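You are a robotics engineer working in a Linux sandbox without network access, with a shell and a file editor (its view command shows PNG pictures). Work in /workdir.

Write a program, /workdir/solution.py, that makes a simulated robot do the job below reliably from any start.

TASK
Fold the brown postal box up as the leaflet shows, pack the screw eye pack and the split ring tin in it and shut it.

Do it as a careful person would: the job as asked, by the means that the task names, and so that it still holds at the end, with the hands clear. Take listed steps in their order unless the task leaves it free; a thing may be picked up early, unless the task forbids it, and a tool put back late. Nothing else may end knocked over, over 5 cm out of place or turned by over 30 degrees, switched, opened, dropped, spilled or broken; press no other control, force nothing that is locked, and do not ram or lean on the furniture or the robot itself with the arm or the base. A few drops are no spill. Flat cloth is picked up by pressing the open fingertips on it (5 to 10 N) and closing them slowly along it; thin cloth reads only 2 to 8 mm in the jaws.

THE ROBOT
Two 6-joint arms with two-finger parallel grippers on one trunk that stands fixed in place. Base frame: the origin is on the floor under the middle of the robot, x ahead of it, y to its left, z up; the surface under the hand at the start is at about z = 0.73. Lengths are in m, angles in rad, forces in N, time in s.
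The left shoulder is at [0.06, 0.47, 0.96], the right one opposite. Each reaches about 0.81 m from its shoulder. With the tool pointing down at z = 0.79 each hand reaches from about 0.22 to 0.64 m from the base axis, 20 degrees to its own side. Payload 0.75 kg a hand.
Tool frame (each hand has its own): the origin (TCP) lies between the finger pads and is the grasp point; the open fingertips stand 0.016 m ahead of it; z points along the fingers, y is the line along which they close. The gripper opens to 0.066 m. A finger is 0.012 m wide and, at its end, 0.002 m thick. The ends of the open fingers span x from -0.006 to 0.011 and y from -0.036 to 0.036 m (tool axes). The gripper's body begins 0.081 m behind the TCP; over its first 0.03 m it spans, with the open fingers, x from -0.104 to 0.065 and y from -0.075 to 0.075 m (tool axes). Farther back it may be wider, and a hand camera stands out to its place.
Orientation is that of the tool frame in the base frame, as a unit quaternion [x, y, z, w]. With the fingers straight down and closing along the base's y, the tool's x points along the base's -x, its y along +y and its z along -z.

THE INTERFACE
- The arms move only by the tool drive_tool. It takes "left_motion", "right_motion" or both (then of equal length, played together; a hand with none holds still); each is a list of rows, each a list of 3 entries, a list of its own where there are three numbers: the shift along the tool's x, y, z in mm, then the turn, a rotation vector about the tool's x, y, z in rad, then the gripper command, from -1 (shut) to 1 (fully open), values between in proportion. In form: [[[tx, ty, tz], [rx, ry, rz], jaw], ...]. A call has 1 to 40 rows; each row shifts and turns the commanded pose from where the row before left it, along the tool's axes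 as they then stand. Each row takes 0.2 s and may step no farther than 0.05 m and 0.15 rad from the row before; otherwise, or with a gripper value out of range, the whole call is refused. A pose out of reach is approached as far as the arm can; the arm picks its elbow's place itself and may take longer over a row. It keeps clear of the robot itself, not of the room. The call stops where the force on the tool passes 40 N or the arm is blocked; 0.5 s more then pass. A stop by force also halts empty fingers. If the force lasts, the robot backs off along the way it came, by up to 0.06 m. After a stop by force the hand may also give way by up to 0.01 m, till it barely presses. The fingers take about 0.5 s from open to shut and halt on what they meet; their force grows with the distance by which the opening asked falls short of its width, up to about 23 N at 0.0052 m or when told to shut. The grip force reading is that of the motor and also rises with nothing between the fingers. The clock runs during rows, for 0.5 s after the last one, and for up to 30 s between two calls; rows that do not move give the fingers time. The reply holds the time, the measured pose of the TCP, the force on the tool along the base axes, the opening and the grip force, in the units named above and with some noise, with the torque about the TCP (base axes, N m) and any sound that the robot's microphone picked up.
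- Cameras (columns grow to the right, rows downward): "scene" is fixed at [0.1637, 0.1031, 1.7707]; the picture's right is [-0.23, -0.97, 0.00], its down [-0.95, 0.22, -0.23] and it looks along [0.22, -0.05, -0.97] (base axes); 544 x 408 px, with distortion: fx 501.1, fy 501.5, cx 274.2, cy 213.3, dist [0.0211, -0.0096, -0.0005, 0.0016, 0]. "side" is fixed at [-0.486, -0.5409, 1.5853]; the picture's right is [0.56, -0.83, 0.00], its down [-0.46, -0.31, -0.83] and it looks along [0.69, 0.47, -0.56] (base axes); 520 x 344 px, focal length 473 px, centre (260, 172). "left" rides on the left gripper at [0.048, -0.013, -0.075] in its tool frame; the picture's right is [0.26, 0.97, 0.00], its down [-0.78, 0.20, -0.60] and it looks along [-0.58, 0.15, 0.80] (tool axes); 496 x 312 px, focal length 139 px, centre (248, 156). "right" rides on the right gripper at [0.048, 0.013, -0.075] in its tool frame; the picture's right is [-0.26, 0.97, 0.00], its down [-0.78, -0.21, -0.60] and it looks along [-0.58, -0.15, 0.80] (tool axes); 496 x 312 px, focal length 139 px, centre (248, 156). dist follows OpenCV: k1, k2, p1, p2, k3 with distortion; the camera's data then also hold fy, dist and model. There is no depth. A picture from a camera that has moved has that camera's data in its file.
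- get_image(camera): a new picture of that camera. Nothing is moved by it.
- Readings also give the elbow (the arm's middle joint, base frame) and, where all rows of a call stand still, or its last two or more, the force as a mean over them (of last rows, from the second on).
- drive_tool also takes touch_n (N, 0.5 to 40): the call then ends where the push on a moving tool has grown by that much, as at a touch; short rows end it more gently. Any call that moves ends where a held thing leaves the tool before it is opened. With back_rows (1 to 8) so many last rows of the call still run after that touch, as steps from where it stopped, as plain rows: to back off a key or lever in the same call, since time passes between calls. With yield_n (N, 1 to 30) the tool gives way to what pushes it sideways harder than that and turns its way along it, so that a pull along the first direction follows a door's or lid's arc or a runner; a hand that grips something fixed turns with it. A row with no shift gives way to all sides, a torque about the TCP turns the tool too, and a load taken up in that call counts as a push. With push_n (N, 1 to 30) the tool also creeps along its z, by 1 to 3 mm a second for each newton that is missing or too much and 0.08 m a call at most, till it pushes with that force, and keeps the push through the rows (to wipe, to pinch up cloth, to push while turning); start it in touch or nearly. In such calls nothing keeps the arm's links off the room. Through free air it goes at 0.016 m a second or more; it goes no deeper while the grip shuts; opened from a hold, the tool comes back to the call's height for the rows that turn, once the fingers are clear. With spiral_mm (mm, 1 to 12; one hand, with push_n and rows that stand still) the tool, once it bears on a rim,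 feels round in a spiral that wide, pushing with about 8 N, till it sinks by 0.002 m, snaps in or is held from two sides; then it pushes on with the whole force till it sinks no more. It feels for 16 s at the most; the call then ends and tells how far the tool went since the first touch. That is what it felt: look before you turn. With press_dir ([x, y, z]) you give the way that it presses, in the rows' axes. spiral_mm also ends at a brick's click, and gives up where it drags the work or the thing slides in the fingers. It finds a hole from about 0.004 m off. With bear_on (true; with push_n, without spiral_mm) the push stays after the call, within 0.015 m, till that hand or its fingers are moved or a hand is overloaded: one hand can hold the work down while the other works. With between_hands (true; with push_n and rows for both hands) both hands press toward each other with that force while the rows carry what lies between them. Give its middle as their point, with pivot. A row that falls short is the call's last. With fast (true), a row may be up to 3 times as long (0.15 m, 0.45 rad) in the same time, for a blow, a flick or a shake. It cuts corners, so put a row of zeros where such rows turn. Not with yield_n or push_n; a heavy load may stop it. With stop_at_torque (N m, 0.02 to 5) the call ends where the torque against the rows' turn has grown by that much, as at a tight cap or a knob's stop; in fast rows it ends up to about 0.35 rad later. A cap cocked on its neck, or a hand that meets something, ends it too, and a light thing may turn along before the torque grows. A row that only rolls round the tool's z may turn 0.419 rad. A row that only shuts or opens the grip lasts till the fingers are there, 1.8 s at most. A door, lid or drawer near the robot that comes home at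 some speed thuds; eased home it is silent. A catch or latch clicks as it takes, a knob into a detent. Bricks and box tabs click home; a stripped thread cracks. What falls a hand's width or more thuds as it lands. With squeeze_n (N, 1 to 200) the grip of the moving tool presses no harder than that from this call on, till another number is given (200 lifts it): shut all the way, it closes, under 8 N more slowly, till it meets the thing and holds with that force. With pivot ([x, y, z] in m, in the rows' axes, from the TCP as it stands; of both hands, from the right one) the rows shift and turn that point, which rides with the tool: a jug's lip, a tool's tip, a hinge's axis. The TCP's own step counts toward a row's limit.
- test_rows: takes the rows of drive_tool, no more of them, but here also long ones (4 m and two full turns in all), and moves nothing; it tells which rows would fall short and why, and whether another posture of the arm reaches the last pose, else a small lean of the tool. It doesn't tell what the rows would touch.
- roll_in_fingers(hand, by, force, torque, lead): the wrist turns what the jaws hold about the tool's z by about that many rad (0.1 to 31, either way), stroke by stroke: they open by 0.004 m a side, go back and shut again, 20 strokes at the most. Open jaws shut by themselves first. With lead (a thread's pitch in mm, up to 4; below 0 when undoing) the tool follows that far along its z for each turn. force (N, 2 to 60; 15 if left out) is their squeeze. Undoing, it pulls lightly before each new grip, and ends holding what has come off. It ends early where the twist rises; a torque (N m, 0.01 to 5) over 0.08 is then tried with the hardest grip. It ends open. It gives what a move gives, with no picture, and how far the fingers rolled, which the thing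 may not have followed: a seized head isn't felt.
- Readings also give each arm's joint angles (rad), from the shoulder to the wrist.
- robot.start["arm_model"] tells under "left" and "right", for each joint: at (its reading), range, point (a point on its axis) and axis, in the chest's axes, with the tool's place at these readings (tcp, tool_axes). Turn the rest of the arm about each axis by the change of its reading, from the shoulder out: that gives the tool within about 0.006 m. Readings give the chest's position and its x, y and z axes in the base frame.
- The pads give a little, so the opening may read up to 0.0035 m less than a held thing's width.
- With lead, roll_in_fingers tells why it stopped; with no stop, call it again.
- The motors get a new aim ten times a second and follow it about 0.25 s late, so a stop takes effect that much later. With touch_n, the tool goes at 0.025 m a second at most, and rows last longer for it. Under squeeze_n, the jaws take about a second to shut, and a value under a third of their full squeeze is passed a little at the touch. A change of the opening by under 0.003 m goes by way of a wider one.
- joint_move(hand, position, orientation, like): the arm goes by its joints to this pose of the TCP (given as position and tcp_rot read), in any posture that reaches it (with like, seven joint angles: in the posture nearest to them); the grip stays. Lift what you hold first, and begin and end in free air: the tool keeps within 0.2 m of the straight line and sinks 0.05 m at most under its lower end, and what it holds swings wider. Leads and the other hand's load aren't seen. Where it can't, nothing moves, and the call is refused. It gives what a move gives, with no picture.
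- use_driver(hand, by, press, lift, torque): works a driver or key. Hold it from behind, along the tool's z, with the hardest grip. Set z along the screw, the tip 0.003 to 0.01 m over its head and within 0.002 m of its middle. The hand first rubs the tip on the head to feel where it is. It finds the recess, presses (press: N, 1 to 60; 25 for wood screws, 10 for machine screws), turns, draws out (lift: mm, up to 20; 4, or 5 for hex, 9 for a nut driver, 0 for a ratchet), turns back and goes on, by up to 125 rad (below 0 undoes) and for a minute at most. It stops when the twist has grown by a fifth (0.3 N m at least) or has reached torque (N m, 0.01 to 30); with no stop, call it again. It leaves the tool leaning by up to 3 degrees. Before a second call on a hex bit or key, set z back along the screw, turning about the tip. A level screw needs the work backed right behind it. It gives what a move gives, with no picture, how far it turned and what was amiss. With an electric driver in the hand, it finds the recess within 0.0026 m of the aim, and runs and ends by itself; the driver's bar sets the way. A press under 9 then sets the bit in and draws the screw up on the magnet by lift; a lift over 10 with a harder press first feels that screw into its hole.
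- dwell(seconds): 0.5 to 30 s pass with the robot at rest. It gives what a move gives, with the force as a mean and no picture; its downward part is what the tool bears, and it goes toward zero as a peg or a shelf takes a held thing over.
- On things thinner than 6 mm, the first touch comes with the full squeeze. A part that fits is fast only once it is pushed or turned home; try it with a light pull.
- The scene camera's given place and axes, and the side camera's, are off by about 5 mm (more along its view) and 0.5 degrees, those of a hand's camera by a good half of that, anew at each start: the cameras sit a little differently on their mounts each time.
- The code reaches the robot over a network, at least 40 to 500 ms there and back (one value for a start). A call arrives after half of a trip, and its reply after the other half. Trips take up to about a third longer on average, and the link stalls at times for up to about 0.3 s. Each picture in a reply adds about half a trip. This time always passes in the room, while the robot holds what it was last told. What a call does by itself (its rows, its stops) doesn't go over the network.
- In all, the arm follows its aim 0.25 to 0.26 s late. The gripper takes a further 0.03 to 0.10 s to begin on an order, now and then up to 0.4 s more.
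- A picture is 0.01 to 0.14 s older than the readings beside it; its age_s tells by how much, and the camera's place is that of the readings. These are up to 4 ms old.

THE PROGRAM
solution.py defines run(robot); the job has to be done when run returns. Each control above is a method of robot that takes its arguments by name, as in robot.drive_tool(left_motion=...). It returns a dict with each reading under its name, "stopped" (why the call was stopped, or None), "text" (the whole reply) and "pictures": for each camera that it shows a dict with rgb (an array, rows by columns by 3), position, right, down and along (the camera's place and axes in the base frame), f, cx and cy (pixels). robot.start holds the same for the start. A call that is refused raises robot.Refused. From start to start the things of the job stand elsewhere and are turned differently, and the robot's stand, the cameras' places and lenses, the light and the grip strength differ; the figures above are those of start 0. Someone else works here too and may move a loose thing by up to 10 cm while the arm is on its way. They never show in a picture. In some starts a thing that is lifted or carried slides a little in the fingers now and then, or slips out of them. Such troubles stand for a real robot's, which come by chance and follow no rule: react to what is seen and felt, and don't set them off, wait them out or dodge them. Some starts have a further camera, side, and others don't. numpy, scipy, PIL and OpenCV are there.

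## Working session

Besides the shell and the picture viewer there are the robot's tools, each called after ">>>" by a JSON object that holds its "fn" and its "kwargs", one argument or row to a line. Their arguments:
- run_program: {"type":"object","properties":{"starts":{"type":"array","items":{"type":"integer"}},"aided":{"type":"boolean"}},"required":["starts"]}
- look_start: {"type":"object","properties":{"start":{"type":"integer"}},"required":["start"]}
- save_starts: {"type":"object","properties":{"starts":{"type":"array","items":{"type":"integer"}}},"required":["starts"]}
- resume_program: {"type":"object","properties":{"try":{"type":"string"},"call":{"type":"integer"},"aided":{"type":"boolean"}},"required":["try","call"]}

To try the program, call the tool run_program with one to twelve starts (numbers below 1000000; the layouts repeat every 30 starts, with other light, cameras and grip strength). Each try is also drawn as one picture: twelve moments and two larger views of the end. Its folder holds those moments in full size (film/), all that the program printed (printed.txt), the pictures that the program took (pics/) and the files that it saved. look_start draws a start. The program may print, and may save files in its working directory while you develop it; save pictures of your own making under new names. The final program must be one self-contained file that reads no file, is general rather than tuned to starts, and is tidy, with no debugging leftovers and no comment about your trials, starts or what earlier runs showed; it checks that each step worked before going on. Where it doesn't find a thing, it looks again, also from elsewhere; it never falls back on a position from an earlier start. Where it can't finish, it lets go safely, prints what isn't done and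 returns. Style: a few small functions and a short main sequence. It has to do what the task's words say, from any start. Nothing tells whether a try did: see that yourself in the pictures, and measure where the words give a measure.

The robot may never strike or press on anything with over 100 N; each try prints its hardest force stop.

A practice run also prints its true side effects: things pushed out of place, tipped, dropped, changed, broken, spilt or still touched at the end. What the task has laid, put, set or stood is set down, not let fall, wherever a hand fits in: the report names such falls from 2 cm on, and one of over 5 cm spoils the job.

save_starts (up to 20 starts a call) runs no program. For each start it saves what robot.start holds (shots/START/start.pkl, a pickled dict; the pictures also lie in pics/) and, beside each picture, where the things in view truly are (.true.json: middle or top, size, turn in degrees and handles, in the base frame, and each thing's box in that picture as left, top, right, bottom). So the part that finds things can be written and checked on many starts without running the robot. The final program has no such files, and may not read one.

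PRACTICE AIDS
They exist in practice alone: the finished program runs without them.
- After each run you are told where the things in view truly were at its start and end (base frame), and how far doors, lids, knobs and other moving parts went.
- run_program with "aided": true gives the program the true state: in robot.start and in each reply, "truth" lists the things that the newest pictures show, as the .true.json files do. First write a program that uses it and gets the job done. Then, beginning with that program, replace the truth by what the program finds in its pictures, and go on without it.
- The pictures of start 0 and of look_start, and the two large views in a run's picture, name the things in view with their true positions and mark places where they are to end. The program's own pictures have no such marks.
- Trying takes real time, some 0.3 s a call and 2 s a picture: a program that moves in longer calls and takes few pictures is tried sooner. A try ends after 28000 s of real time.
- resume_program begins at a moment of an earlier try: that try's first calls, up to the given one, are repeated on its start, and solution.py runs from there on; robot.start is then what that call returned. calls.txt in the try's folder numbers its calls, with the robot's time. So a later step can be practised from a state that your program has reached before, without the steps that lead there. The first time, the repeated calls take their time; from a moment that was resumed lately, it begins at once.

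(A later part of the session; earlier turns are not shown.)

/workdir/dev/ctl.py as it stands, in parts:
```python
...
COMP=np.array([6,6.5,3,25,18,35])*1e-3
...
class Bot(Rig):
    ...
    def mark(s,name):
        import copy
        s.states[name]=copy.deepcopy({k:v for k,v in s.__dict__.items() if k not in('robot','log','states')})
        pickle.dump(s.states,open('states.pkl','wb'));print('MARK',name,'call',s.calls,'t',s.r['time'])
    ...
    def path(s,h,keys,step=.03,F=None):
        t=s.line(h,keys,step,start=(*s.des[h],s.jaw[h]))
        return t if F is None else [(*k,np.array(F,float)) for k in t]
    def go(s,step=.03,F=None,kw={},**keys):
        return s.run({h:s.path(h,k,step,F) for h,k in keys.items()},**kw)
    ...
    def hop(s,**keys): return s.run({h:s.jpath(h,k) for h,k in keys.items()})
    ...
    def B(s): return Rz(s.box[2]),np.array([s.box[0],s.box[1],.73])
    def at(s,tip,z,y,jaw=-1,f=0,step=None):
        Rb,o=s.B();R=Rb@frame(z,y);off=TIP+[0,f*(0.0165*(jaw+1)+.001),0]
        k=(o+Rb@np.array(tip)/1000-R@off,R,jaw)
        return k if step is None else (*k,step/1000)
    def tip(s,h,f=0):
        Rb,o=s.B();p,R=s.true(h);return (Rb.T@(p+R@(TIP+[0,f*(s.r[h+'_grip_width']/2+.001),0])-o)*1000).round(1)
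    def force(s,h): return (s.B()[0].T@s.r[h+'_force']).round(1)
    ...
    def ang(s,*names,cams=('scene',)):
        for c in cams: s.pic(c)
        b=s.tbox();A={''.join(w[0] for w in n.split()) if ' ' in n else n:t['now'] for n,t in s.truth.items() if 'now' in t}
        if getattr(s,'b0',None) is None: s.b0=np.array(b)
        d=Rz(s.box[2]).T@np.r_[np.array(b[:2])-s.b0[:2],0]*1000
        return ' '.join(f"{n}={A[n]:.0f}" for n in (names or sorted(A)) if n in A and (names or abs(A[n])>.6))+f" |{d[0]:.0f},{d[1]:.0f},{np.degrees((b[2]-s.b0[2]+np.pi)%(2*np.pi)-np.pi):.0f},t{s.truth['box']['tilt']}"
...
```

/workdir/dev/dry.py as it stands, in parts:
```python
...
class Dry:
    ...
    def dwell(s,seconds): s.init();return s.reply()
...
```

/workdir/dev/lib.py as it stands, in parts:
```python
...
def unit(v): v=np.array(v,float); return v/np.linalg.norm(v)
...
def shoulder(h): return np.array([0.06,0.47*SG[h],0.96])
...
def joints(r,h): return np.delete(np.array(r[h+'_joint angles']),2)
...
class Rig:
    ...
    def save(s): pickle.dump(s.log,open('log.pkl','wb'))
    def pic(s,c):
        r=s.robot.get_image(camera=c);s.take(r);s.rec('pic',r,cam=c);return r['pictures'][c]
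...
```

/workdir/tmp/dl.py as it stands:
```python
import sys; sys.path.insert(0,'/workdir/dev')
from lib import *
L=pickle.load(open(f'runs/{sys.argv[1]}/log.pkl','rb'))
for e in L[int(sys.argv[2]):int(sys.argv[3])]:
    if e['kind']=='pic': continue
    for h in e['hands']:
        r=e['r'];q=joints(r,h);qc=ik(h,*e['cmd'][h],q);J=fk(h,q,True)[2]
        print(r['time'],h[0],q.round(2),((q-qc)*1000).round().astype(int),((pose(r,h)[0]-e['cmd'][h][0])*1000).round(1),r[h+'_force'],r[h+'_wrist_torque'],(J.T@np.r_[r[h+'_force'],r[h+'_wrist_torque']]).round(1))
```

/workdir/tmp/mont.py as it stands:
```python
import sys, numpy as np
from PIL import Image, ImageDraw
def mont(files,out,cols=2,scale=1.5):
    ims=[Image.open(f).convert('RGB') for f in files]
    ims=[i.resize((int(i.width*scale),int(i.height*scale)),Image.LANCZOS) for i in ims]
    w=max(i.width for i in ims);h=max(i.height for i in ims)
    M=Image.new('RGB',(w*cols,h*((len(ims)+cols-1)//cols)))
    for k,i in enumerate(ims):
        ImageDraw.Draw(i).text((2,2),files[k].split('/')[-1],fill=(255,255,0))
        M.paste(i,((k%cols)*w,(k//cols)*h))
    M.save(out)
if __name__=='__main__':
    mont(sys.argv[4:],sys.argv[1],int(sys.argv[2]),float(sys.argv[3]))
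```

>>> {"fn": "resume_program", "kwargs": {
  "try": "006_start21",
  "call": 25,
  "aided": true
}}

```text
start 21: the program ran to its end; ended at 69 s after 25 calls; force stops 0; side effects: post box is still touched; post box left front ear is still touched; picture: runs/015_start21/film.png
truly, at the start (base frame, m): brown postal box middle [0.38, 0.053, 0.731], turned -175.0 degrees; screw eye pack middle [0.415, 0.415, 0.738], turned 89.0 degrees; brown postal box inside top [0.38, 0.051, 0.733], turned -175.0 degrees; split ring tin middle [0.426, -0.306, 0.738], turned 172.0 degrees; brown postal box inner wall middle [0.366, 0.214, 0.731], turned to -0.0 degrees (shut 90.0, open 0.0); brown postal box wall top middle [0.369, 0.181, 0.731], turned to -0.0 degrees (shut 90.0, open 0.0); brown postal box front wall middle [0.372, 0.149, 0.731], turned to -0.0 degrees (shut 90.0, open 0.0); brown postal box lid middle [0.396, -0.134, 0.731], turned to -0.0 degrees (shut 90.0, open 0.0); brown postal box back wall middle [0.388, -0.043, 0.731], turned to -0.0 degrees (shut 90.0, open 0.0); brown postal box right lid wing middle [0.283, -0.147, 0.731], turned to 0.0 degrees (shut 90.0, open 0.0); brown postal box right back ear middle [0.262, -0.051, 0.731], turned to 0.0 degrees (shut 90.0, open 0.0); brown postal box right front ear middle [0.246, 0.134, 0.731], turned to -0.0 degrees (shut 90.0, open 0.0); brown postal box left front ear middle [0.497, 0.156, 0.731], turned to -0.0 degrees (shut 90.0, open 0.0); brown postal box lid flap middle [0.404, -0.22, 0.731], turned to -0.0 degrees (shut 90.0, open 0.0); brown postal box right side middle [0.254, 0.042, 0.731], turned to -0.0 degrees (shut 90.0, open 0.0); brown postal box left lid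 wing middle [0.51, -0.127, 0.731], turned to 0.0 degrees (shut 90.0, open 0.0)
truly, at the end (base frame, m): brown postal box middle [0.389, 0.054, 0.731], turned -179.0 degrees; screw eye pack middle [0.415, 0.415, 0.738], turned 89.0 degrees; brown postal box inside top [0.389, 0.052, 0.733], turned -179.0 degrees; split ring tin middle [0.426, -0.306, 0.738], turned 172.0 degrees; brown postal box left front ear middle [0.512, 0.149, 0.732], turned to 0.0 degrees (shut 90.0, open 0.0); brown postal box back wall middle [0.391, -0.042, 0.731], turned to 0.0 degrees (shut 90.0, open 0.0); brown postal box left side middle [0.515, 0.057, 0.732], turned to 0.0 degrees (shut 90.0, open 0.0); brown postal box left back ear middle [0.517, -0.036, 0.732], turned to 0.0 degrees (shut 90.0, open 0.0); brown postal box wall top middle [0.386, 0.183, 0.732], turned to -0.0 degrees (shut 90.0, open 0.0); brown postal box front wall middle [0.386, 0.15, 0.732], turned to -0.0 degrees (shut 90.0, open 0.0); brown postal box inner wall middle [0.385, 0.215, 0.732], turned to -0.0 degrees (shut 90.0, open 0.0); brown postal box lid middle [0.393, -0.133, 0.732], turned to -0.0 degrees (shut 90.0, open 0.0); brown postal box right side middle [0.262, 0.051, 0.732], turned to 0.0 degrees (shut 90.0, open 0.0); brown postal box right back ear middle [0.265, -0.042, 0.732], turned to 0.0 degrees (shut 90.0, open 0.0); brown postal box left lid wing middle [0.507, -0.134, 0.732], turned to 0.0 degrees (shut 90.0, open 0.0); postal box leaflet middle [0.689, 0.065, 0.863], turned -78.0 degrees
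truly, parts that move: brown postal box inner wall turns from 90 (shut) to 0 (open) degrees: -0 at the start, -0 to -0 on the way, -0 at the end; brown postal box wall top turns from 90 (shut) to 0 (open) degrees: -0 at the start, -0 to -0 on the way, -0 at the end; brown postal box front wall turns from 90 (shut) to 0 (open) degrees: -0 at the start, -0 to -0 on the way, -0 at the end; brown postal box lid turns from 90 (shut) to 0 (open) degrees: -0 at the start, -0 to -0 on the way, -0 at the end; brown postal box back wall turns from 90 (shut) to 0 (open) degrees: -0 at the start, -0 to -0 on the way, 0 at the end; brown postal box right lid wing turns from 90 (shut) to 0 (open) degrees: 0 at the start, 0 to 0 on the way, 0 at the end; brown postal box right back ear turns from 90 (shut) to 0 (open) degrees: 0 at the start, 0 to 0 on the way, 0 at the end; brown postal box right front ear turns from 90 (shut) to 0 (open) degrees: -0 at the start, -0 to -0 on the way, -0 at the end
[-42.6  28.    6.8] [8.2 6.5 9.2]
MARK hold call 28 t 51.0
6 [-122.7 -130.9    4.2] [ 6.3 -3.2  6. ] 
5 [-122.6 -130.9    4.1] [-5.5  4.2 -7.1] 
4 [-121.4 -132.3    2.3] [1.7 0.1 5.1] 
3 [-122.4 -131.8    2.3] [ 4.9 -4.3  5.4] 
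2 [-122.8 -131.4    2.3] [ 8.  -4.9  8.4] 
1 [-123.6 -131.1    2.3] [ 9.1 -7.5 12. ] 
-4 [-125.6 -129.4    2.2] [ 9.9 -7.9 11.2]  |-3,-2,0,t0
0 [-127.4 -127.9    2. ] [ 8.9 -6.8  7.8]  |-3,-2,0,t0
4 [-130.6 -125.1    2.1] [ 8.3 -8.9  9.1]  |-4,-2,-1,t0
8 [-132.  -124.2    2.1] [ 7.6 -9.5  8.6]  |-5,-2,-1,t0
14 [-137.  -120.7    1.9] [  7.9 -10.4   8.5]  |-7,-2,-2,t0
22 [-141.2 -117.1    2.1] [  8.3 -10.1   8.1]  |-9,-0,-4,t0
MARK under call 50 t 68.5
```

```bash
cd /workdir; python3 tmp/dl.py 015_start21 1 30; echo;  python3 tmp/dl.py 014_start21 3 14; ls runs/015_start21/pics | tail -4; python3 tmp/mont.py tmp/m.png 2 1.5 runs/015_start21/pics/*left.png runs/015_start21/pics/*right.png $(ls runs/015_start21/pics/*scene.png | tail -1)
```

```text
48.8 r [ 0.86  0.74  1.5   0.88  0.33 -1.48] [ -4   7  13 -17   8  17] [ -3.1  -6.5 -10.3] [-6.2, -5.8, 4.2] [-0.04, 0.15, 0.04] [ 1.  -1.1  1.5 -0.   1.1  0.1]
51.0 r [ 0.86  0.87  1.48  1.16  0.26 -1.78] [  6   4   7 -20   2  25] [-5.5 -0.5 -4.2] [-7.7, -7.1, 9.2] [0.0, -0.11, -0.02] [ 1.2 -3.5  0.5 -0.1  0.9 -0.1]
54.0 l [ 0.34  0.58  1.88  1.54  0.74 -0.7 ] [  2   5  16 -11   4  12] [-8.3  1.2 -7.2] [-7.5, 1.8, 3.7] [-0.08, 0.15, -0.06] [ 1.5 -0.7  1.8 -0.4  1.3  0.1]
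55.0 l [ 0.34  0.73  1.85  1.68  0.75 -0.9 ] [-4  7 14 -7 -6  4] [-4.9  5.  -7.8] [-6.6, 2.5, 5.5] [0.12, 0.05, 0.14] [ 0.7 -1.3  1.3 -0.3  0.9  0.1]
56.5 l [ 0.34  0.75  1.84  1.7   0.76 -0.92] [-4 12  6 -8 -5  6] [-3.7  4.  -8.7] [-6.5, 2.8, 6.0] [0.16, 0.06, 0.13] [ 0.6 -1.5  1.3 -0.3  0.9  0.1]
57.3 l [ 0.34  0.76  1.84  1.7   0.76 -0.92] [  6  37  -6 -10  -5   9] [ -6.5  -0.1 -17.6] [5.8, -3.8, -7.1] [0.11, 0.03, 0.2] [-0.3  2.3 -0.7  0.4 -1.2  0.1]
58.1 l [ 0.34  0.76  1.84  1.7   0.76 -0.93] [ 4  9  0 -6 -3  2] [-3.3 -0.4 -5.4] [-1.7, -0.2, 5.1] [0.14, -0.02, 0.11] [ 0.5 -2.2 -0.6  0.2  0.7  0. ]
58.9 l [ 0.34  0.76  1.84  1.72  0.76 -0.94] [-6 10 14  6 -3 -5] [-4.   5.1 -7.6] [-5.2, 3.9, 5.4] [-0.06, 0.14, -0.04] [-0.1 -1.3  1.1 -0.3  0.8  0.1]
59.7 l [ 0.34  0.76  1.84  1.72  0.76 -0.94] [-6  7 13  9 -3 -4] [-3.3  4.9 -6.5] [-8.3, 4.3, 8.4] [0.14, 0.15, 0.05] [ 0.6 -2.2  1.6 -0.5  1.3  0.1]
60.5 l [ 0.34  0.76  1.84  1.72  0.76 -0.94] [-6  7 12  7 -4 -1] [-2.6  4.6 -5.6] [-9.6, 6.8, 12.0] [0.28, 0.26, -0.01] [-0.1 -3.4  1.6 -0.5  1.5  0.1]
61.7 l [ 0.34  0.77  1.83  1.71  0.76 -0.93] [-12   6  12   1   5  -2] [-2.4  6.2 -5. ] [-10.4, 7.2, 11.2] [0.09, 0.13, -0.13] [ 0.1 -3.   1.9 -0.7  1.6  0. ]
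62.9 l [ 0.34  0.77  1.82  1.71  0.75 -0.92] [-16   5  12  -5   4  -3] [-1.9  8.7 -5.4] [-9.4, 6.2, 7.8] [0.09, 0.02, -0.15] [ 0.3 -1.7  2.1 -0.8  1.2 -0.1]
64.0 l [ 0.35  0.78  1.8   1.71  0.74 -0.91] [-20   8   8  -6   4  -3] [ 0.2  9.9 -5.5] [-8.9, 8.3, 9.1] [0.04, 0.08, -0.14] [-0.8 -2.3  1.9 -0.7  1.1 -0. ]
65.4 l [ 0.35  0.78  1.8   1.71  0.74 -0.91] [-25   5  14  -6   3  -5] [ 0.6 12.9 -5.5] [-8.2, 9.0, 8.6] [0.16, 0.06, -0.19] [-1.2 -2.1  1.9 -0.7  0.8 -0.1]
67.0 l [ 0.35  0.78  1.78  1.71  0.73 -0.89] [-31   5  10  -7   3   0] [ 4.  15.3 -5.8] [-8.6, 9.8, 8.5] [0.16, 0.01, -0.14] [-1.5 -2.1  2.  -0.7  0.7 -0.1]
68.5 l [ 0.36  0.79  1.76  1.7   0.72 -0.87] [-39   5  13  -5   5  -4] [ 6.3 19.7 -5.6] [-9.0, 9.5, 8.1] [0.09, 0.04, -0.16] [-1.3 -1.8  2.2 -0.8  0.8 -0.1]

55.1 l [ 0.59  0.91  1.03  0.5   1.06 -1.14] [ -3   4  24 -13   3  14] [ -5.    7.  -10.1] [-12.4, 7.6, 2.0] [0.14, 0.15, 0.01] [ 1.5  1.2  3.7 -0.2  3.   0.1]
56.9 l [ 0.59  1.04  1.02  0.55  0.95 -1.23] [ 5  6 20 -4 -5  6] [-7.5  1.3 -9.3] [-9.2, 4.9, 5.2] [0.1, 0.14, 0.05] [ 1.4 -0.7  1.9  0.1  2.1  0.1]
59.2 l [ 0.57  1.04  1.    0.55  0.97 -1.23] [-11  14   3 -11   5   3] [ 0.1  8.  -9.8] [-3.6, 3.7, 1.8] [0.06, 0.03, 0.03] [-0.3  0.1  1.1 -0.2  0.9  0. ]
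60.4 l [ 0.57  1.03  1.02  0.54  0.96 -1.23] [-26  38   2 -12  -9  -4] [  5.3  17.5 -24. ] [18.8, -7.5, -7.3] [0.06, -0.03, -0.09] [-3.8  0.1 -4.  -0.4 -3.9 -0.1]
61.6 l [ 0.58  1.03  1.02  0.54  0.97 -1.23] [-17  41  14 -10  -4  -4] [ -2.2  15.9 -28.9] [3.6, -1.1, -7.5] [0.01, -0.17, -0.09] [-0.8  3.5  1.  -0.7 -0.8 -0.2]
63.0 l [ 0.6   1.02  1.02  0.54  0.98 -1.22] [ 2 46 -1 -9  4  2] [ -8.3   4.9 -27.1] [8.4, -4.5, -6.7] [-0.13, -0.1, -0.04] [-1.3  1.8 -1.1 -0.3 -1.9 -0.1]
060_left.json
060_left.png
061_right.json
061_right.png
```

View /workdir/tmp/m.png

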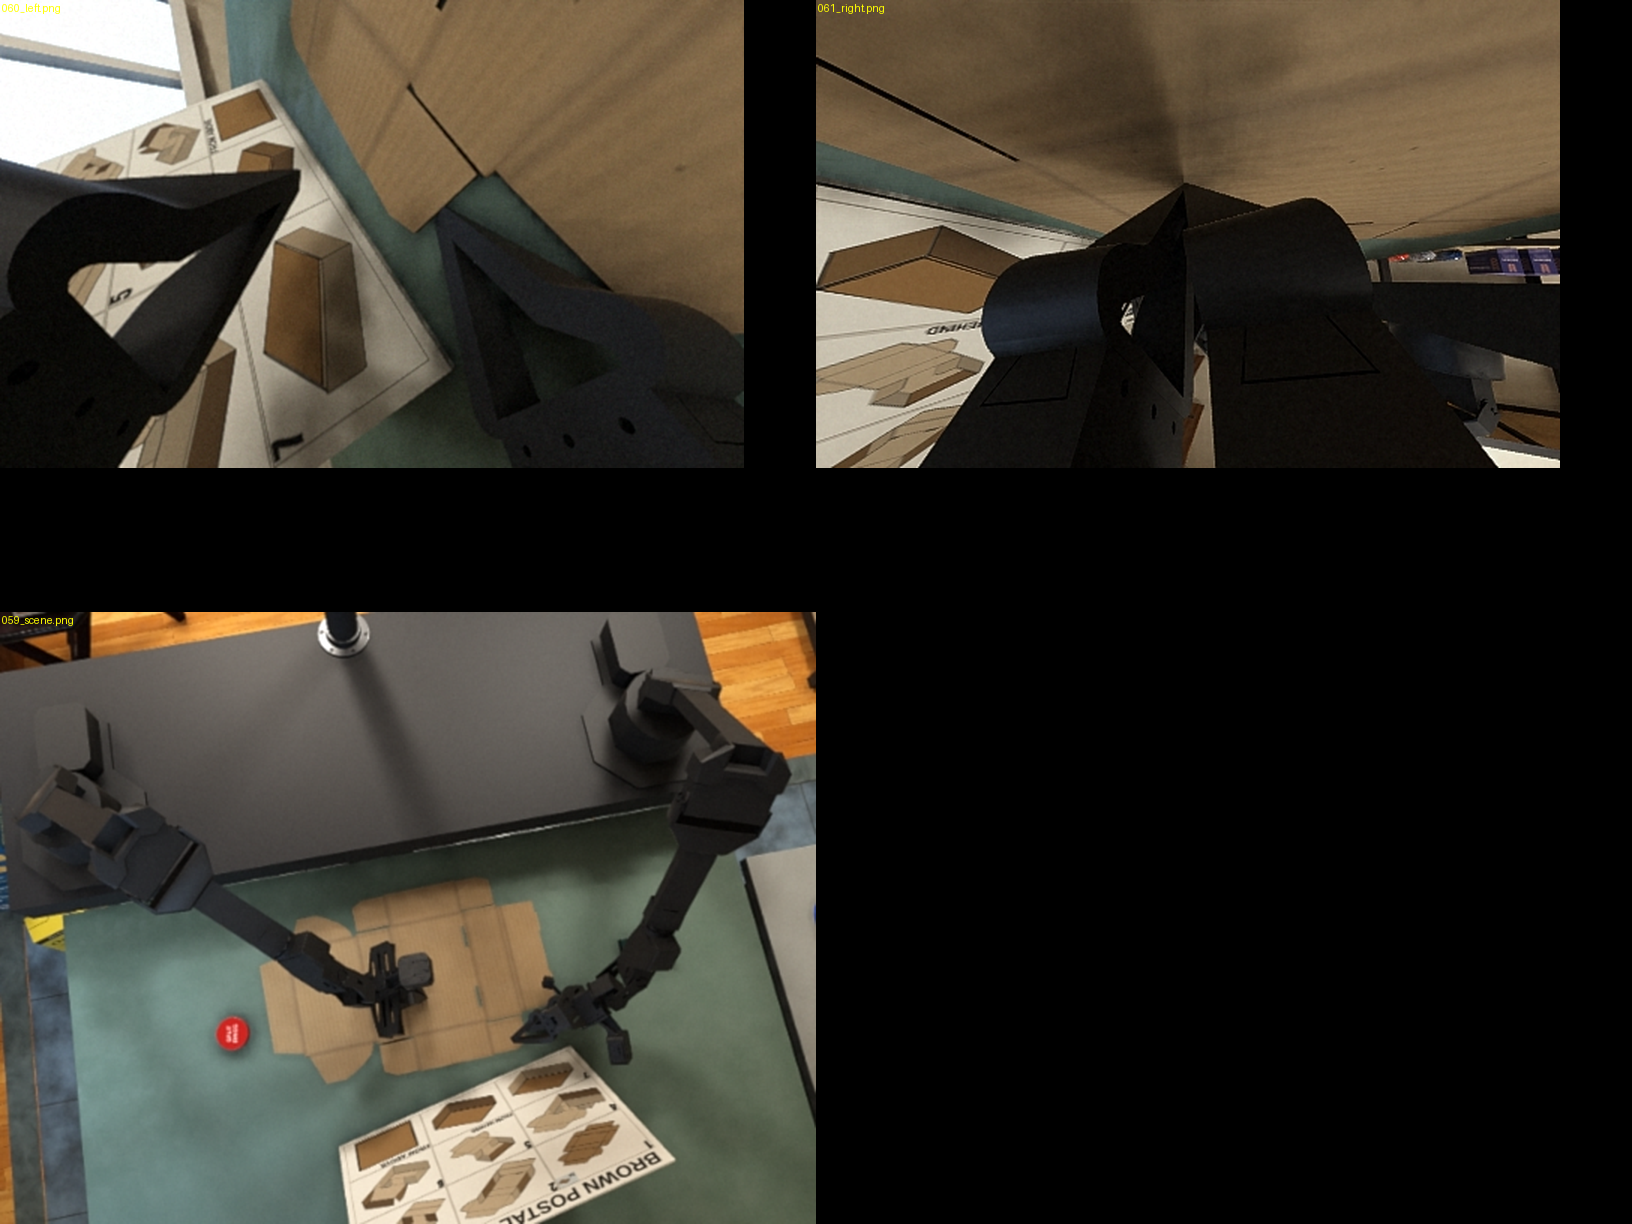

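```bash
cd /workdir; cat > tmp/kp.py <<'E'
import sys; sys.path.insert(0,'/workdir/dev')
from ctl import *
import glob
A=[];B=[];Q=[];HH=[]
for f in sorted(glob.glob('runs/*/log.pkl'))[5:]:
    if '011' in f or '007' in f: continue
    for e in pickle.load(open(f,'rb')):
        if e['kind']!='move': continue
        if e['r']['stopped']: break
        for h in e['hands']:
            r=e['r'];q=joints(r,h);qc=ik(h,*e['cmd'][h],q)
            if qc is None or abs(q-qc).max()>.1: continue
            A.append(q-qc);B.append(np.r_[r[h+'_force'],r[h+'_wrist_torque']]);Q.append(q);HH.append(h)
A=np.array(A);B=np.array(B);print(len(A))
def res(x):
    out=[]
    for d,w,q,h in zip(A,B,Q,HH):
        p,R,J,el,wr=fk(h,q,True);u=np.r_[unit((wr-shoulder(h))[:2]),0];G=(wr-shoulder(h))@u+.5*(el-shoulder(h))@u+.08*R[:,2]@u
        t=x[:6]*(d-x[6:12]*1e-3-np.array([0,x[12]*(G-.5),0,0,0,0])*1e-3)
        W=np.diag([1,1,1,8,8,8.]);M=J.T@np.linalg.inv(W)
        out.append((np.linalg.solve(M.T@M+x[13]**2*np.eye(6),M.T@t)-W@w))
    return np.concatenate(out)
s=least_squares(res,np.r_[43,265,227,10,37,10,0,20,6,0,3,0,40,.01],loss='soft_l1');print(s.x,np.abs(s.fun.reshape(-1,6)).mean(0))
T=np.array([fk(h,q,True)[2].T@w for q,h,w in zip(Q,HH,B)])
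for j in range(6): print(j,np.polyfit(A[:,j],T[:,j],1),np.corrcoef(A[:,j],T[:,j])[0,1])
E
python3 tmp/kp.py
```

```text
65
[ 83.8818 264.4498 499.8205  48.8601 200.692   67.7669  -1.2376  25.8409   5.2476   5.8596  -0.5008  -3.2658 -15.9587   0.2405] [3.7495 2.9307 1.9081 1.2515 0.9486 1.1131]
0 [59.4374  0.0877] 0.49293074261208364
1 [87.4476 -2.2536] 0.7379313664315569
2 [208.1433  -1.2235] 0.8150304688402588
3 [-4.594  -0.2437] -0.12418307526455884
4 [127.8779  -0.1399] 0.37487341216417475
5 [3.219 0.01 ] 0.36643219629880397
```

```bash
cd /workdir; sed -i 's/^COMP=.*/COMP=np.array([20,5,4.5,15,8,30])*1e-3/' dev/ctl.py
cat > solution.py <<'E'
import sys; sys.path.insert(0,'/workdir/dev')
from ctl import *
def run(robot):
    g=Bot(robot,('006_start21','cal2'))
    try: main(g)
    finally: g.save()
def main(g):
    g.ang()
    z=[-.3,-.8,-1];y=[1,0,0]
    g.hop(right=[g.at([0,-80,60],z,y)]);g.go(right=[g.at([0,-80,14],z,y),g.at([0,-80,7],z,y,step=3),g.at([0,-80,-2],z,y,step=3)])
    print(g.tip('right'),g.force('right'))
    g.mark('hold')
    d=unit([0,1,0]);z=d+[0,0,-np.tan(np.radians(33))];y=[0,0,-1];f=1
    P=lambda s,h:np.array([0,-189.6,h])+s*d
    A=lambda s,h,st=None:g.at(P(s,h),z,y,1,f,st)
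    def st(t,look=True): print(t,g.tip('left',f),g.force('left'),g.ang() if look else '')
    g.hop(left=[A(-6,70)]);g.go(left=[A(-6,12),A(-6,4,2),A(-6,1.5,1)]);h=1.5;st(h,0)
    for F in (2,4,6,8,10):
        g.go(left=[A(0,h,2)]*2,F=g.B()[0]@d*F);st(F)
    g.pic('left')
    g.mark('push')
    g.go(left=[A(0,8,4),A(5,22,6)],F=g.B()[0]@d*5);st('up')
    g.pic('left');g.pic('right')
    g.mark('under')
E
python3 dev/dry.py
```

```text
dry ok 20 s
```

>>> {"fn": "resume_program", "kwargs": {
  "try": "006_start21",
  "call": 25,
  "aided": true
}}

```text
start 21: the program ran to its end; ended at 66 s after 20 calls; force stops 0; side effects: post box front is still touched; post box inner is still touched; picture: runs/016_start21/film.png
truly, at the start (base frame, m): brown postal box middle [0.38, 0.053, 0.731], turned -175.0 degrees; screw eye pack middle [0.415, 0.415, 0.738], turned 89.0 degrees; brown postal box inside top [0.38, 0.051, 0.733], turned -175.0 degrees; split ring tin middle [0.426, -0.306, 0.738], turned 172.0 degrees; brown postal box inner wall middle [0.366, 0.214, 0.731], turned to -0.0 degrees (shut 90.0, open 0.0); brown postal box wall top middle [0.369, 0.181, 0.731], turned to -0.0 degrees (shut 90.0, open 0.0); brown postal box front wall middle [0.372, 0.149, 0.731], turned to -0.0 degrees (shut 90.0, open 0.0); brown postal box lid middle [0.396, -0.134, 0.731], turned to -0.0 degrees (shut 90.0, open 0.0); brown postal box back wall middle [0.388, -0.043, 0.731], turned to -0.0 degrees (shut 90.0, open 0.0); brown postal box right lid wing middle [0.283, -0.147, 0.731], turned to 0.0 degrees (shut 90.0, open 0.0); brown postal box right back ear middle [0.262, -0.051, 0.731], turned to 0.0 degrees (shut 90.0, open 0.0);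 brown postal box right front ear middle [0.246, 0.134, 0.731], turned to -0.0 degrees (shut 90.0, open 0.0); brown postal box left front ear middle [0.497, 0.156, 0.731], turned to -0.0 degrees (shut 90.0, open 0.0); brown postal box lid flap middle [0.404, -0.22, 0.731], turned to -0.0 degrees (shut 90.0, open 0.0); brown postal box right side middle [0.254, 0.042, 0.731], turned to -0.0 degrees (shut 90.0, open 0.0); brown postal box left lid wing middle [0.51, -0.127, 0.731], turned to 0.0 degrees (shut 90.0, open 0.0)
truly, at the end (base frame, m): brown postal box middle [0.387, 0.049, 0.732], turned -173.0 degrees; screw eye pack middle [0.415, 0.415, 0.738], turned 89.0 degrees; split ring tin middle [0.426, -0.306, 0.738], turned 172.0 degrees; brown postal box front wall middle [0.375, 0.145, 0.732], turned to 0.6 degrees (shut 90.0, open 0.0); brown postal box inner wall middle [0.368, 0.208, 0.741], turned to 7.5 degrees (shut 90.0, open 0.0); brown postal box wall top middle [0.371, 0.177, 0.733], turned to 8.2 degrees (shut 90.0, open 0.0); brown postal box right front ear middle [0.251, 0.125, 0.732], turned to 0.0 degrees (shut 90.0, open 0.0); brown postal box left front ear middle [0.501, 0.157, 0.732], turned to 0.0 degrees (shut 90.0, open 0.0); brown postal box right side middle [0.262, 0.034, 0.732], turned to 0.0 degrees (shut 90.0, open 0.0); brown postal box left side middle [0.513, 0.065, 0.732], turned to 0.0 degrees (shut 90.0, open 0.0); brown postal box back wall middle [0.399, -0.046, 0.732], turned to -0.0 degrees (shut 90.0, open 0.0); brown postal box right back ear middle [0.274, -0.058, 0.732], turned to -0.0 degrees (shut 90.0, open 0.0); brown postal box left back ear middle [0.524, -0.027, 0.732], turned to -0.0 degrees (shut 90.0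, open 0.0); brown postal box lid middle [0.411, -0.137, 0.731], turned to 0.0 degrees (shut 90.0, open 0.0); brown postal box right lid wing middle [0.298, -0.154, 0.732], turned to 0.0 degrees (shut 90.0, open 0.0); brown postal box left lid wing middle [0.524, -0.125, 0.732], turned to 0.0 degrees (shut 90.0, open 0.0)
truly, parts that move: brown postal box inner wall turns from 90 (shut) to 0 (open) degrees: -0 at the start, -0.1 to 7.5 on the way, 7.5 at the end; brown postal box wall top turns from 90 (shut) to 0 (open) degrees: -0 at the start, -0 to 8.2 on the way, 8.2 at the end; brown postal box front wall turns from 90 (shut) to 0 (open) degrees: -0 at the start, -0 to 0.6 on the way, 0.6 at the end; brown postal box lid turns from 90 (shut) to 0 (open) degrees: -0 at the start, -0 to -0 on the way, 0 at the end; brown postal box back wall turns from 90 (shut) to 0 (open) degrees: -0 at the start, -0 to -0 on the way, -0 at the end; brown postal box right lid wing turns from 90 (shut) to 0 (open) degrees: 0 at the start, 0 to 0 on the way, 0 at the end; brown postal box right back ear turns from 90 (shut) to 0 (open) degrees: 0 at the start, 0 to 0 on the way, -0 at the end; brown postal box right front ear turns from 90 (shut) to 0 (open) degrees: -0 at the start, -0 to -0 on the way, 0 at the end
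[ -1.8 -83.5   6.7] [ 8.4  8.8 10.6]
MARK hold call 28 t 51.5
1.5 [  -0.8 -195.5    2.6] [ 5.9 -5.5 10.1] 
2 [  -3.  -193.     2.3] [  7.4 -12.5  11.8]  |-2,-3,0,t0
4 [  -3.3 -192.8    2.4] [ -0.5 -10.3  10.4]  |-2,-3,0,t0
6 [  -3.2 -192.7    2.4] [  0.4 -13.3   9.1]  |-2,-3,0,t0
8 [  -3.5 -191.1    2.4] [ -3.  -14.4   7.7]  |-3,-2,0,t0
10 [  -2.  -188.2    2.4] [ -1.  -12.7   6.4]  |-6,1,1,t0
MARK push call 41 t 63.4
up [   0.9 -182.6   19.4] [-4.9 -3.6 -9.6] iw=8 wt=8 |-7,4,2,t0
MARK under call 45 t 65.3
```

```bash
cd /workdir; python3 - <<'E'
from PIL import Image
import glob
fs=sorted(glob.glob('runs/016_start21/pics/*left.png'))
M=Image.new('RGB',(1440,600))
for i,f in enumerate(fs):
    M.paste(Image.open(f).crop((200,70,380,220)).resize((720,600),Image.BICUBIC),((i%2)*720,(i//2)*600))
M.save('tmp/m.png')
E
```

```text
(no output)
```

View /workdir/tmp/m.png

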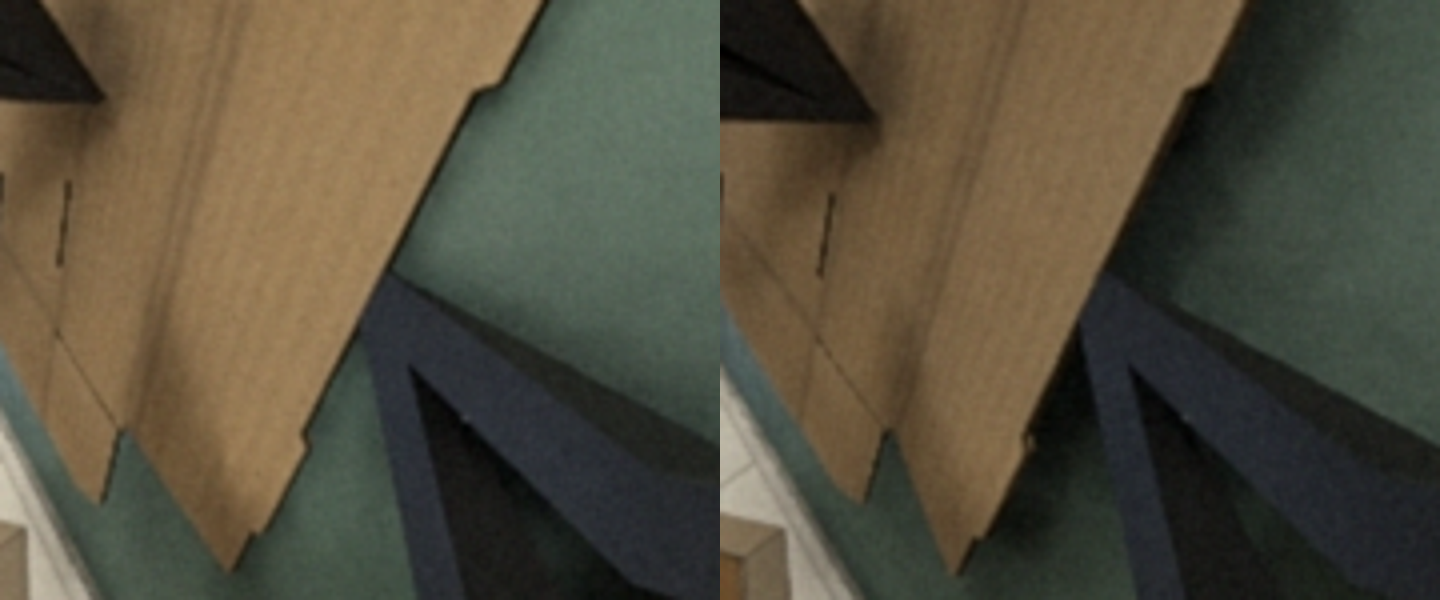

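```bash
cd /workdir; python3 tmp/dl.py 007_start21 1 8; python3 tmp/dl.py 010_start21 3 10;python3 tmp/dl.py 016_start21 2 16
```

```text
49.5 r [1.06 0.95 1.22 0.12 0.33 0.23] [ 5 12 12 -8  7  4] [ -6.1  -5.2 -12.3] [-6.6, -11.4, 5.5] [-0.16, 0.04, 0.08] [ 0.3 -0.7  2.5 -0.1  1.6 -0.1]
50.4 r [1.06 0.96 1.21 0.13 0.34 0.22] [  3 -17  -7   3  -1  -3] [ 0.9  6.2 14. ] [-4.2, -7.3, 17.4] [-0.21, 0.26, 0.04] [ 0.2 -9.2 -3.3  0.2 -0.4  0.1]
56.7 l [0.28 0.33 2.29 1.32 0.81 2.28] [  5   9  -4  -2  -4 -13] [-1.1 -0.8 -2.7] [1.3, 0.2, 1.7] [-0.07, -0.06, -0.22] [-0.1 -0.8 -0.9  0.1  0.1 -0.2]
57.9 l [0.28 0.52 2.26 1.5  0.79 2.04] [ -5   1   4 -22  -2  22] [-4.   3.5 -2.6] [-5.0, 2.6, 5.5] [-0.12, 0.14, -0.07] [ 0.5 -0.8  1.6 -0.5  1.1  0.1]
59.1 l [0.28 0.55 2.26 1.54 0.79 1.99] [-3  4  6  1 -9  4] [-2.1  2.8 -3.1] [-2.3, 1.5, 5.2] [-0.1, 0.12, -0.02] [ 0.1 -1.2  0.5 -0.1  0.8  0.1]
60.1 l [0.28 0.56 2.26 1.55 0.8  1.98] [-13  -1  11  -5   0   0] [-2.2  5.4 -0.8] [-9.5, 9.0, 14.5] [0.49, 0.08, 0.08] [-0.5 -2.5  3.1 -1.   1.2  0.1]
61.1 l [0.28 0.56 2.26 1.55 0.8  1.98] [-24  -9  16 -15   9   5] [-2.7  8.1  1.6] [-12.6, 14.7, 24.9] [1.03, 0.27, 0.09] [-1.5 -4.9  3.9 -1.3  1.8  0.3]
56.7 l [ 0.38  0.49  2.22  1.18  0.53 -2.29] [ 4  3 14 -5 -4  7] [-7.   2.2 -3.9] [-4.8, 1.7, 5.2] [-0.09, 0.13, 0.04] [ 0.5 -0.7  1.5 -0.1  1.   0.1]
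57.9 l [ 0.38  0.51  2.22  1.21  0.52 -2.32] [-3  2 13  2 -2  6] [-5.4  3.3 -2.8] [-7.4, 4.7, 9.7] [0.08, 0.07, 0.12] [ 0.1 -1.5  2.4 -0.3  1.2  0.1]
58.9 l [ 0.38  0.51  2.22  1.22  0.53 -2.34] [ 2 -1 14 -1  3 -2] [-6.7  1.1 -1.2] [-8.8, 5.2, 15.0] [0.29, 0.01, 0.15] [ 0.2 -3.   2.3 -0.3  1.5  0.1]
59.7 l [ 0.38  0.51  2.22  1.22  0.54 -2.35] [-8 -4 14 -2 12 -4] [-5.4  3.4  0.1] [-8.3, 8.0, 19.0] [0.37, 0.04, 0.12] [-0.7 -4.3  2.  -0.4  1.4  0.1]
60.5 l [ 0.37  0.51  2.22  1.22  0.54 -2.35] [-9 -7 15 -6 14 -6] [-5.3  3.5  1.1] [-9.6, 9.7, 21.8] [0.49, 0.03, 0.16] [-0.9 -4.9  2.4 -0.5  1.5  0.2]
61.5 l [ 0.37  0.51  2.22  1.22  0.54 -2.35] [-21  -9  22  -7  18 -17] [-5.4  7.6  1. ] [-14.0, 14.1, 24.3] [0.35, 0.06, -0.15] [-0.9 -4.5  4.5 -1.2  2.  -0.1]
62.7 l [ 0.37  0.51  2.22  1.22  0.54 -2.34] [-32 -11  28  -7  21 -16] [-5.4 11.7  0.8] [-17.5, 19.5, 29.7] [0.31, 0.17, -0.12] [-1.8 -5.2  6.1 -1.5  2.4 -0. ]
51.5 r [ 1.06  1.03  1.11  0.5   0.29 -0.96] [ 5  4  3 -7 12 11] [-5.4 -0.9 -4.3] [-7.8, -9.4, 10.6] [-0.14, 0.11, 0.04] [ 1.8 -4.5 -0.2  0.2  0.9  0. ]
54.5 l [ 0.22  0.39  2.29  1.46  0.95 -1.02] [  2   4  -6 -18   2  17] [-2.3 -0.4 -1.6] [0.8, -1.2, 3.3] [-0.09, 0.17, -0.05] [ 0.2 -1.1 -0.8  0.4  0.6  0.1]
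57.1 l [ 0.23  0.63  2.25  1.62  0.96 -1.28] [-3  3 10 -2 -5  9] [-3.8  2.8 -2.3] [-6.3, 5.1, 10.1] [0.39, 0.2, 0.11] [-0.1 -1.7  2.1 -0.7  1.1  0.2]
58.5 l [ 0.23  0.64  2.24  1.63  0.96 -1.28] [-29   7  10 -11   9   0] [-0.2  9.8 -2.3] [-8.3, 12.0, 11.8] [0.33, 0.17, -0.15] [-1.4 -1.7  3.2 -1.3  0.9  0.1]
59.7 l [ 0.23  0.64  2.24  1.63  0.96 -1.28] [-40   8  -2  -8   7   4] [ 7.3 11.6 -1.4] [-0.2, 10.3, 10.4] [0.39, 0.25, -0.04] [-3.  -2.7  0.2  0.   0.3  0.2]
60.9 l [ 0.23  0.64  2.24  1.63  0.96 -1.28] [-51   9  -1  -9   6   4] [ 9.4 15.2 -2.3] [-1.3, 13.2, 9.1] [0.37, 0.07, -0.09] [-3.5 -2.1  0.8 -0.4 -0.1  0. ]
62.1 l [ 0.24  0.64  2.24  1.64  0.96 -1.28] [-55   9   0  -1  -2   4] [11.7 17.  -3.2] [2.0, 14.6, 7.7] [0.43, 0.28, -0.02] [-4.8 -2.   0.1  0.1 -0.8  0.2]
63.4 l [ 0.25  0.64  2.24  1.65  0.96 -1.28] [-57  11   1   5 -10   1] [13.  18.  -5.1] [0.1, 12.7, 6.4] [0.42, 0.1, 0.06] [-3.8 -1.4  0.6 -0.1 -0.7  0.1]
```

```bash
cd /workdir; sed -i 's/^COMP=.*/COMP=np.array([13,3.4,3.4,12,16,40])*1e-3/' dev/ctl.py
cat > solution.py <<'E'
import sys; sys.path.insert(0,'/workdir/dev')
from ctl import *
def run(robot):
    g=Bot(robot,('006_start21','cal2'))
    try: main(g)
    finally: g.save()
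def main(g):
    g.ang();Rb=g.B()[0]
    z=[-.3,-.8,-1];y=[1,0,0]
    g.hop(right=[g.at([20,20,60],z,y)]);g.go(right=[g.at([20,20,14],z,y),g.at([20,20,6],z,y,step=3)]);g.go(right=[g.at([20,20,6],z,y)]*2,F=[0,0,-14])
    print(g.tip('right'),g.force('right'))
    g.mark('hold')
    z=[.14,.6,-1];y=[-1,0,-.14];f=1
    A=lambda p,st=None:g.at(p,z,y,1,f,st)
    def st(t,look=True): print(t,g.tip('left',f),g.force('left'),g.ang() if look else '')
    g.hop(left=[A([-164,0,70])]);g.go(left=[A([-164,0,12]),A([-164,0,4],2)]);st('dn',0)
    def arc(a,F,r=60.5):
        c,s=np.cos(np.radians(a)),np.sin(np.radians(a))
        return (*A([-96.5-r*c,0,4+r*s]),Rb@[c*F,0,-s*F])
    g.run({'left':[arc(0,F) for F in (0,2,4,5,5)]});st(0)
    for a0,a1 in ((0,15),(15,30),(30,50),(50,70)):
        g.run({'left':[arc(a,5) for a in np.arange(a0+5,a1+1,5)]});st(a1)
    g.pic('left');g.pic('right')
    g.mark('up')
    g.run({'left':[arc(70,0),arc(70,0,70),arc(70,0,90)]});st('rel')
    g.r=g.robot.dwell(seconds=5);g.calls+=1;st('later')
    g.mark('rel')
E
python3 dev/dry.py
```

```text
dry ok 20 s
```

>>> {"fn": "resume_program", "kwargs": {
  "try": "006_start21",
  "call": 25,
  "aided": true
}}

```text
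start 21: the program ran to its end; ended at 72 s after 22 calls; force stops 0; side effects: post box is still touched; picture: runs/017_start21/film.png
truly, at the start (base frame, m): brown postal box middle [0.38, 0.053, 0.731], turned -175.0 degrees; screw eye pack middle [0.415, 0.415, 0.738], turned 89.0 degrees; brown postal box inside top [0.38, 0.051, 0.733], turned -175.0 degrees; split ring tin middle [0.426, -0.306, 0.738], turned 172.0 degrees; brown postal box inner wall middle [0.366, 0.214, 0.731], turned to -0.0 degrees (shut 90.0, open 0.0); brown postal box wall top middle [0.369, 0.181, 0.731], turned to -0.0 degrees (shut 90.0, open 0.0); brown postal box front wall middle [0.372, 0.149, 0.731], turned to -0.0 degrees (shut 90.0, open 0.0); brown postal box lid middle [0.396, -0.134, 0.731], turned to -0.0 degrees (shut 90.0, open 0.0); brown postal box back wall middle [0.388, -0.043, 0.731], turned to -0.0 degrees (shut 90.0, open 0.0); brown postal box right lid wing middle [0.283, -0.147, 0.731], turned to 0.0 degrees (shut 90.0, open 0.0); brown postal box right back ear middle [0.262, -0.051, 0.731], turned to 0.0 degrees (shut 90.0, open 0.0); brown postal box right front ear middle [0.246, 0.134, 0.731], turned to -0.0 degrees (shut 90.0, open 0.0); brown postal box left front ear middle [0.497, 0.156, 0.731], turned to -0.0 degrees (shut 90.0, open 0.0); brown postal box lid flap middle [0.404, -0.22, 0.731], turned to -0.0 degrees (shut 90.0, open 0.0); brown postal box right side middle [0.254, 0.042, 0.731], turned to -0.0 degrees (shut 90.0, open 0.0); brown postal box left lid wing middle [0.51, -0.127, 0.731], turned to 0.0 degrees (shut 90.0, open 0.0)
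truly, at the end (base frame, m): brown postal box middle [0.379, 0.054, 0.731], turned -175.0 degrees; screw eye pack middle [0.415, 0.415, 0.738], turned 89.0 degrees; brown postal box inside top [0.379, 0.052, 0.733], turned -175.0 degrees; split ring tin middle [0.426, -0.306, 0.738], turned 172.0 degrees; brown postal box back wall middle [0.388, -0.042, 0.731], turned to 0.0 degrees (shut 90.0, open 0.0); brown postal box right side middle [0.254, 0.042, 0.731], turned to 0.0 degrees (shut 90.0, open 0.0); brown postal box left side middle [0.505, 0.065, 0.732], turned to 0.0 degrees (shut 90.0, open 0.0); brown postal box right back ear middle [0.262, -0.05, 0.732], turned to 0.0 degrees (shut 90.0, open 0.0); brown postal box front wall middle [0.37, 0.149, 0.732], turned to 0.0 degrees (shut 90.0, open 0.0); brown postal box left front ear middle [0.496, 0.158, 0.732], turned to -0.0 degrees (shut 90.0, open 0.0); brown postal box left back ear middle [0.513, -0.027, 0.732], turned to 0.0 degrees (shut 90.0, open 0.0); brown postal box right front ear middle [0.245, 0.134, 0.732], turned to -0.0 degrees (shut 90.0, open 0.0); brown postal box wall top middle [0.367, 0.182, 0.732], turned to -0.0 degrees (shut 90.0, open 0.0); brown postal box lid middle [0.397, -0.133, 0.732], turned to -0.0 degrees (shut 90.0, open 0.0); brown postal box right lid wing middle [0.284, -0.147, 0.731], turned to 0.0 degrees (shut 90.0, open 0.0); brown postal box inner wall middle [0.364, 0.214, 0.732], turned to -0.0 degrees (shut 90.0, open 0.0)
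truly, parts that move: brown postal box inner wall turns from 90 (shut) to 0 (open) degrees: -0 at the start, -0 to -0 on the way, -0 at the end; brown postal box wall top turns from 90 (shut) to 0 (open) degrees: -0 at the start, -0 to -0 on the way, -0 at the end; brown postal box front wall turns from 90 (shut) to 0 (open) degrees: -0 at the start, -0 to -0 on the way, 0 at the end; brown postal box lid turns from 90 (shut) to 0 (open) degrees: -0 at the start, -0 to -0 on the way, -0 at the end; brown postal box back wall turns from 90 (shut) to 0 (open) degrees: -0 at the start, -0 to -0 on the way, 0 at the end; brown postal box right lid wing turns from 90 (shut) to 0 (open) degrees: 0 at the start, 0 to 0 on the way, 0 at the end; brown postal box right back ear turns from 90 (shut) to 0 (open) degrees: 0 at the start, 0 to 0 on the way, 0 at the end; brown postal box right front ear turns from 90 (shut) to 0 (open) degrees: -0 at the start, -0 to -0 on the way, -0 at the end
[19.2 19.7  5.9] [ 3.3  1.1 12.6]
MARK hold call 29 t 51.6
dn [-165.1   -1.2    4.4] [12.2 -9.7  6.2] 
0 [-156.9   -0.7    4.9] [-5.9  0.7 -5.1]  |0,0,0,t0
15 [-155.    -1.9   17. ] [-19.1   9.8  -8.6] ls=13 |1,-0,0,t0
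30 [-130.5    9.7   27.6] [-12.7  10.7  -6.2]  |1,-1,0,t0
50 [-122.5    4.2   41.7] [-12.3  10.9  -6.2]  |1,-1,0,t0
70 [-109.9    0.6   52.6] [-12.    8.6  -4.3]  |1,-1,0,t0
MARK up call 43 t 64.4
rel [-126.8    0.1   88.7] [ 0.4 -0.3 -5.6]  |1,-1,0,t0
later [-128.3    0.4   92. ] [-0.3  0.1 -4.7]  |1,-1,0,t0
MARK rel call 47 t 71.8
```

```bash
cd /workdir; cat > solution.py <<'E'
import sys; sys.path.insert(0,'/workdir/dev')
from ctl import *
def run(robot):
    g=Bot(robot,('017_start21','hold'))
    try: main(g)
    finally: g.save()
def main(g):
    Rb=g.B()[0]
    z=[-.3,-.8,-1];y=[1,0,0]
    g.go(right=[g.at([20,20,6],z,y)]*2,F=[0,0,-24])
    print(g.tip('right'),g.force('right'))
    z=[.14,.6,-1];y=[-1,0,-.14];f=1
    A=lambda p,st=None:g.at(p,z,y,1,f,st)
    def st(t,look=True): print(t,g.tip('left',f),g.force('left'),g.ang() if look else '')
    g.hop(left=[A([-162,0,70])]);g.go(left=[A([-162,0,12]),A([-162,0,4],2)]);st('dn',0)
    def arc(a,F,r=60.5,dn=0):
        c,s=np.cos(np.radians(a)),np.sin(np.radians(a))
        return (*A([-96.5-r*c,0,4+r*s]),Rb@[c*F,0,-s*F-dn])
    g.run({'left':[arc(0,F,dn=4) for F in (0,3,6,9,10,10)]});st(0)
    g.mark('push')
    g.run({'left':[arc(a,10) for a in np.arange(6,61,6)]});st(60)
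    g.pic('left');g.pic('right')
    g.mark('up')
    g.run({'left':[arc(60,5),arc(60,0),arc(60,0,70),arc(60,0,90)]});st('rel')
    g.r=g.robot.dwell(seconds=5);g.calls+=1;st('later')
    g.mark('rel')
E
python3 dev/dry.py
```

```text
dry ok 12 s
```

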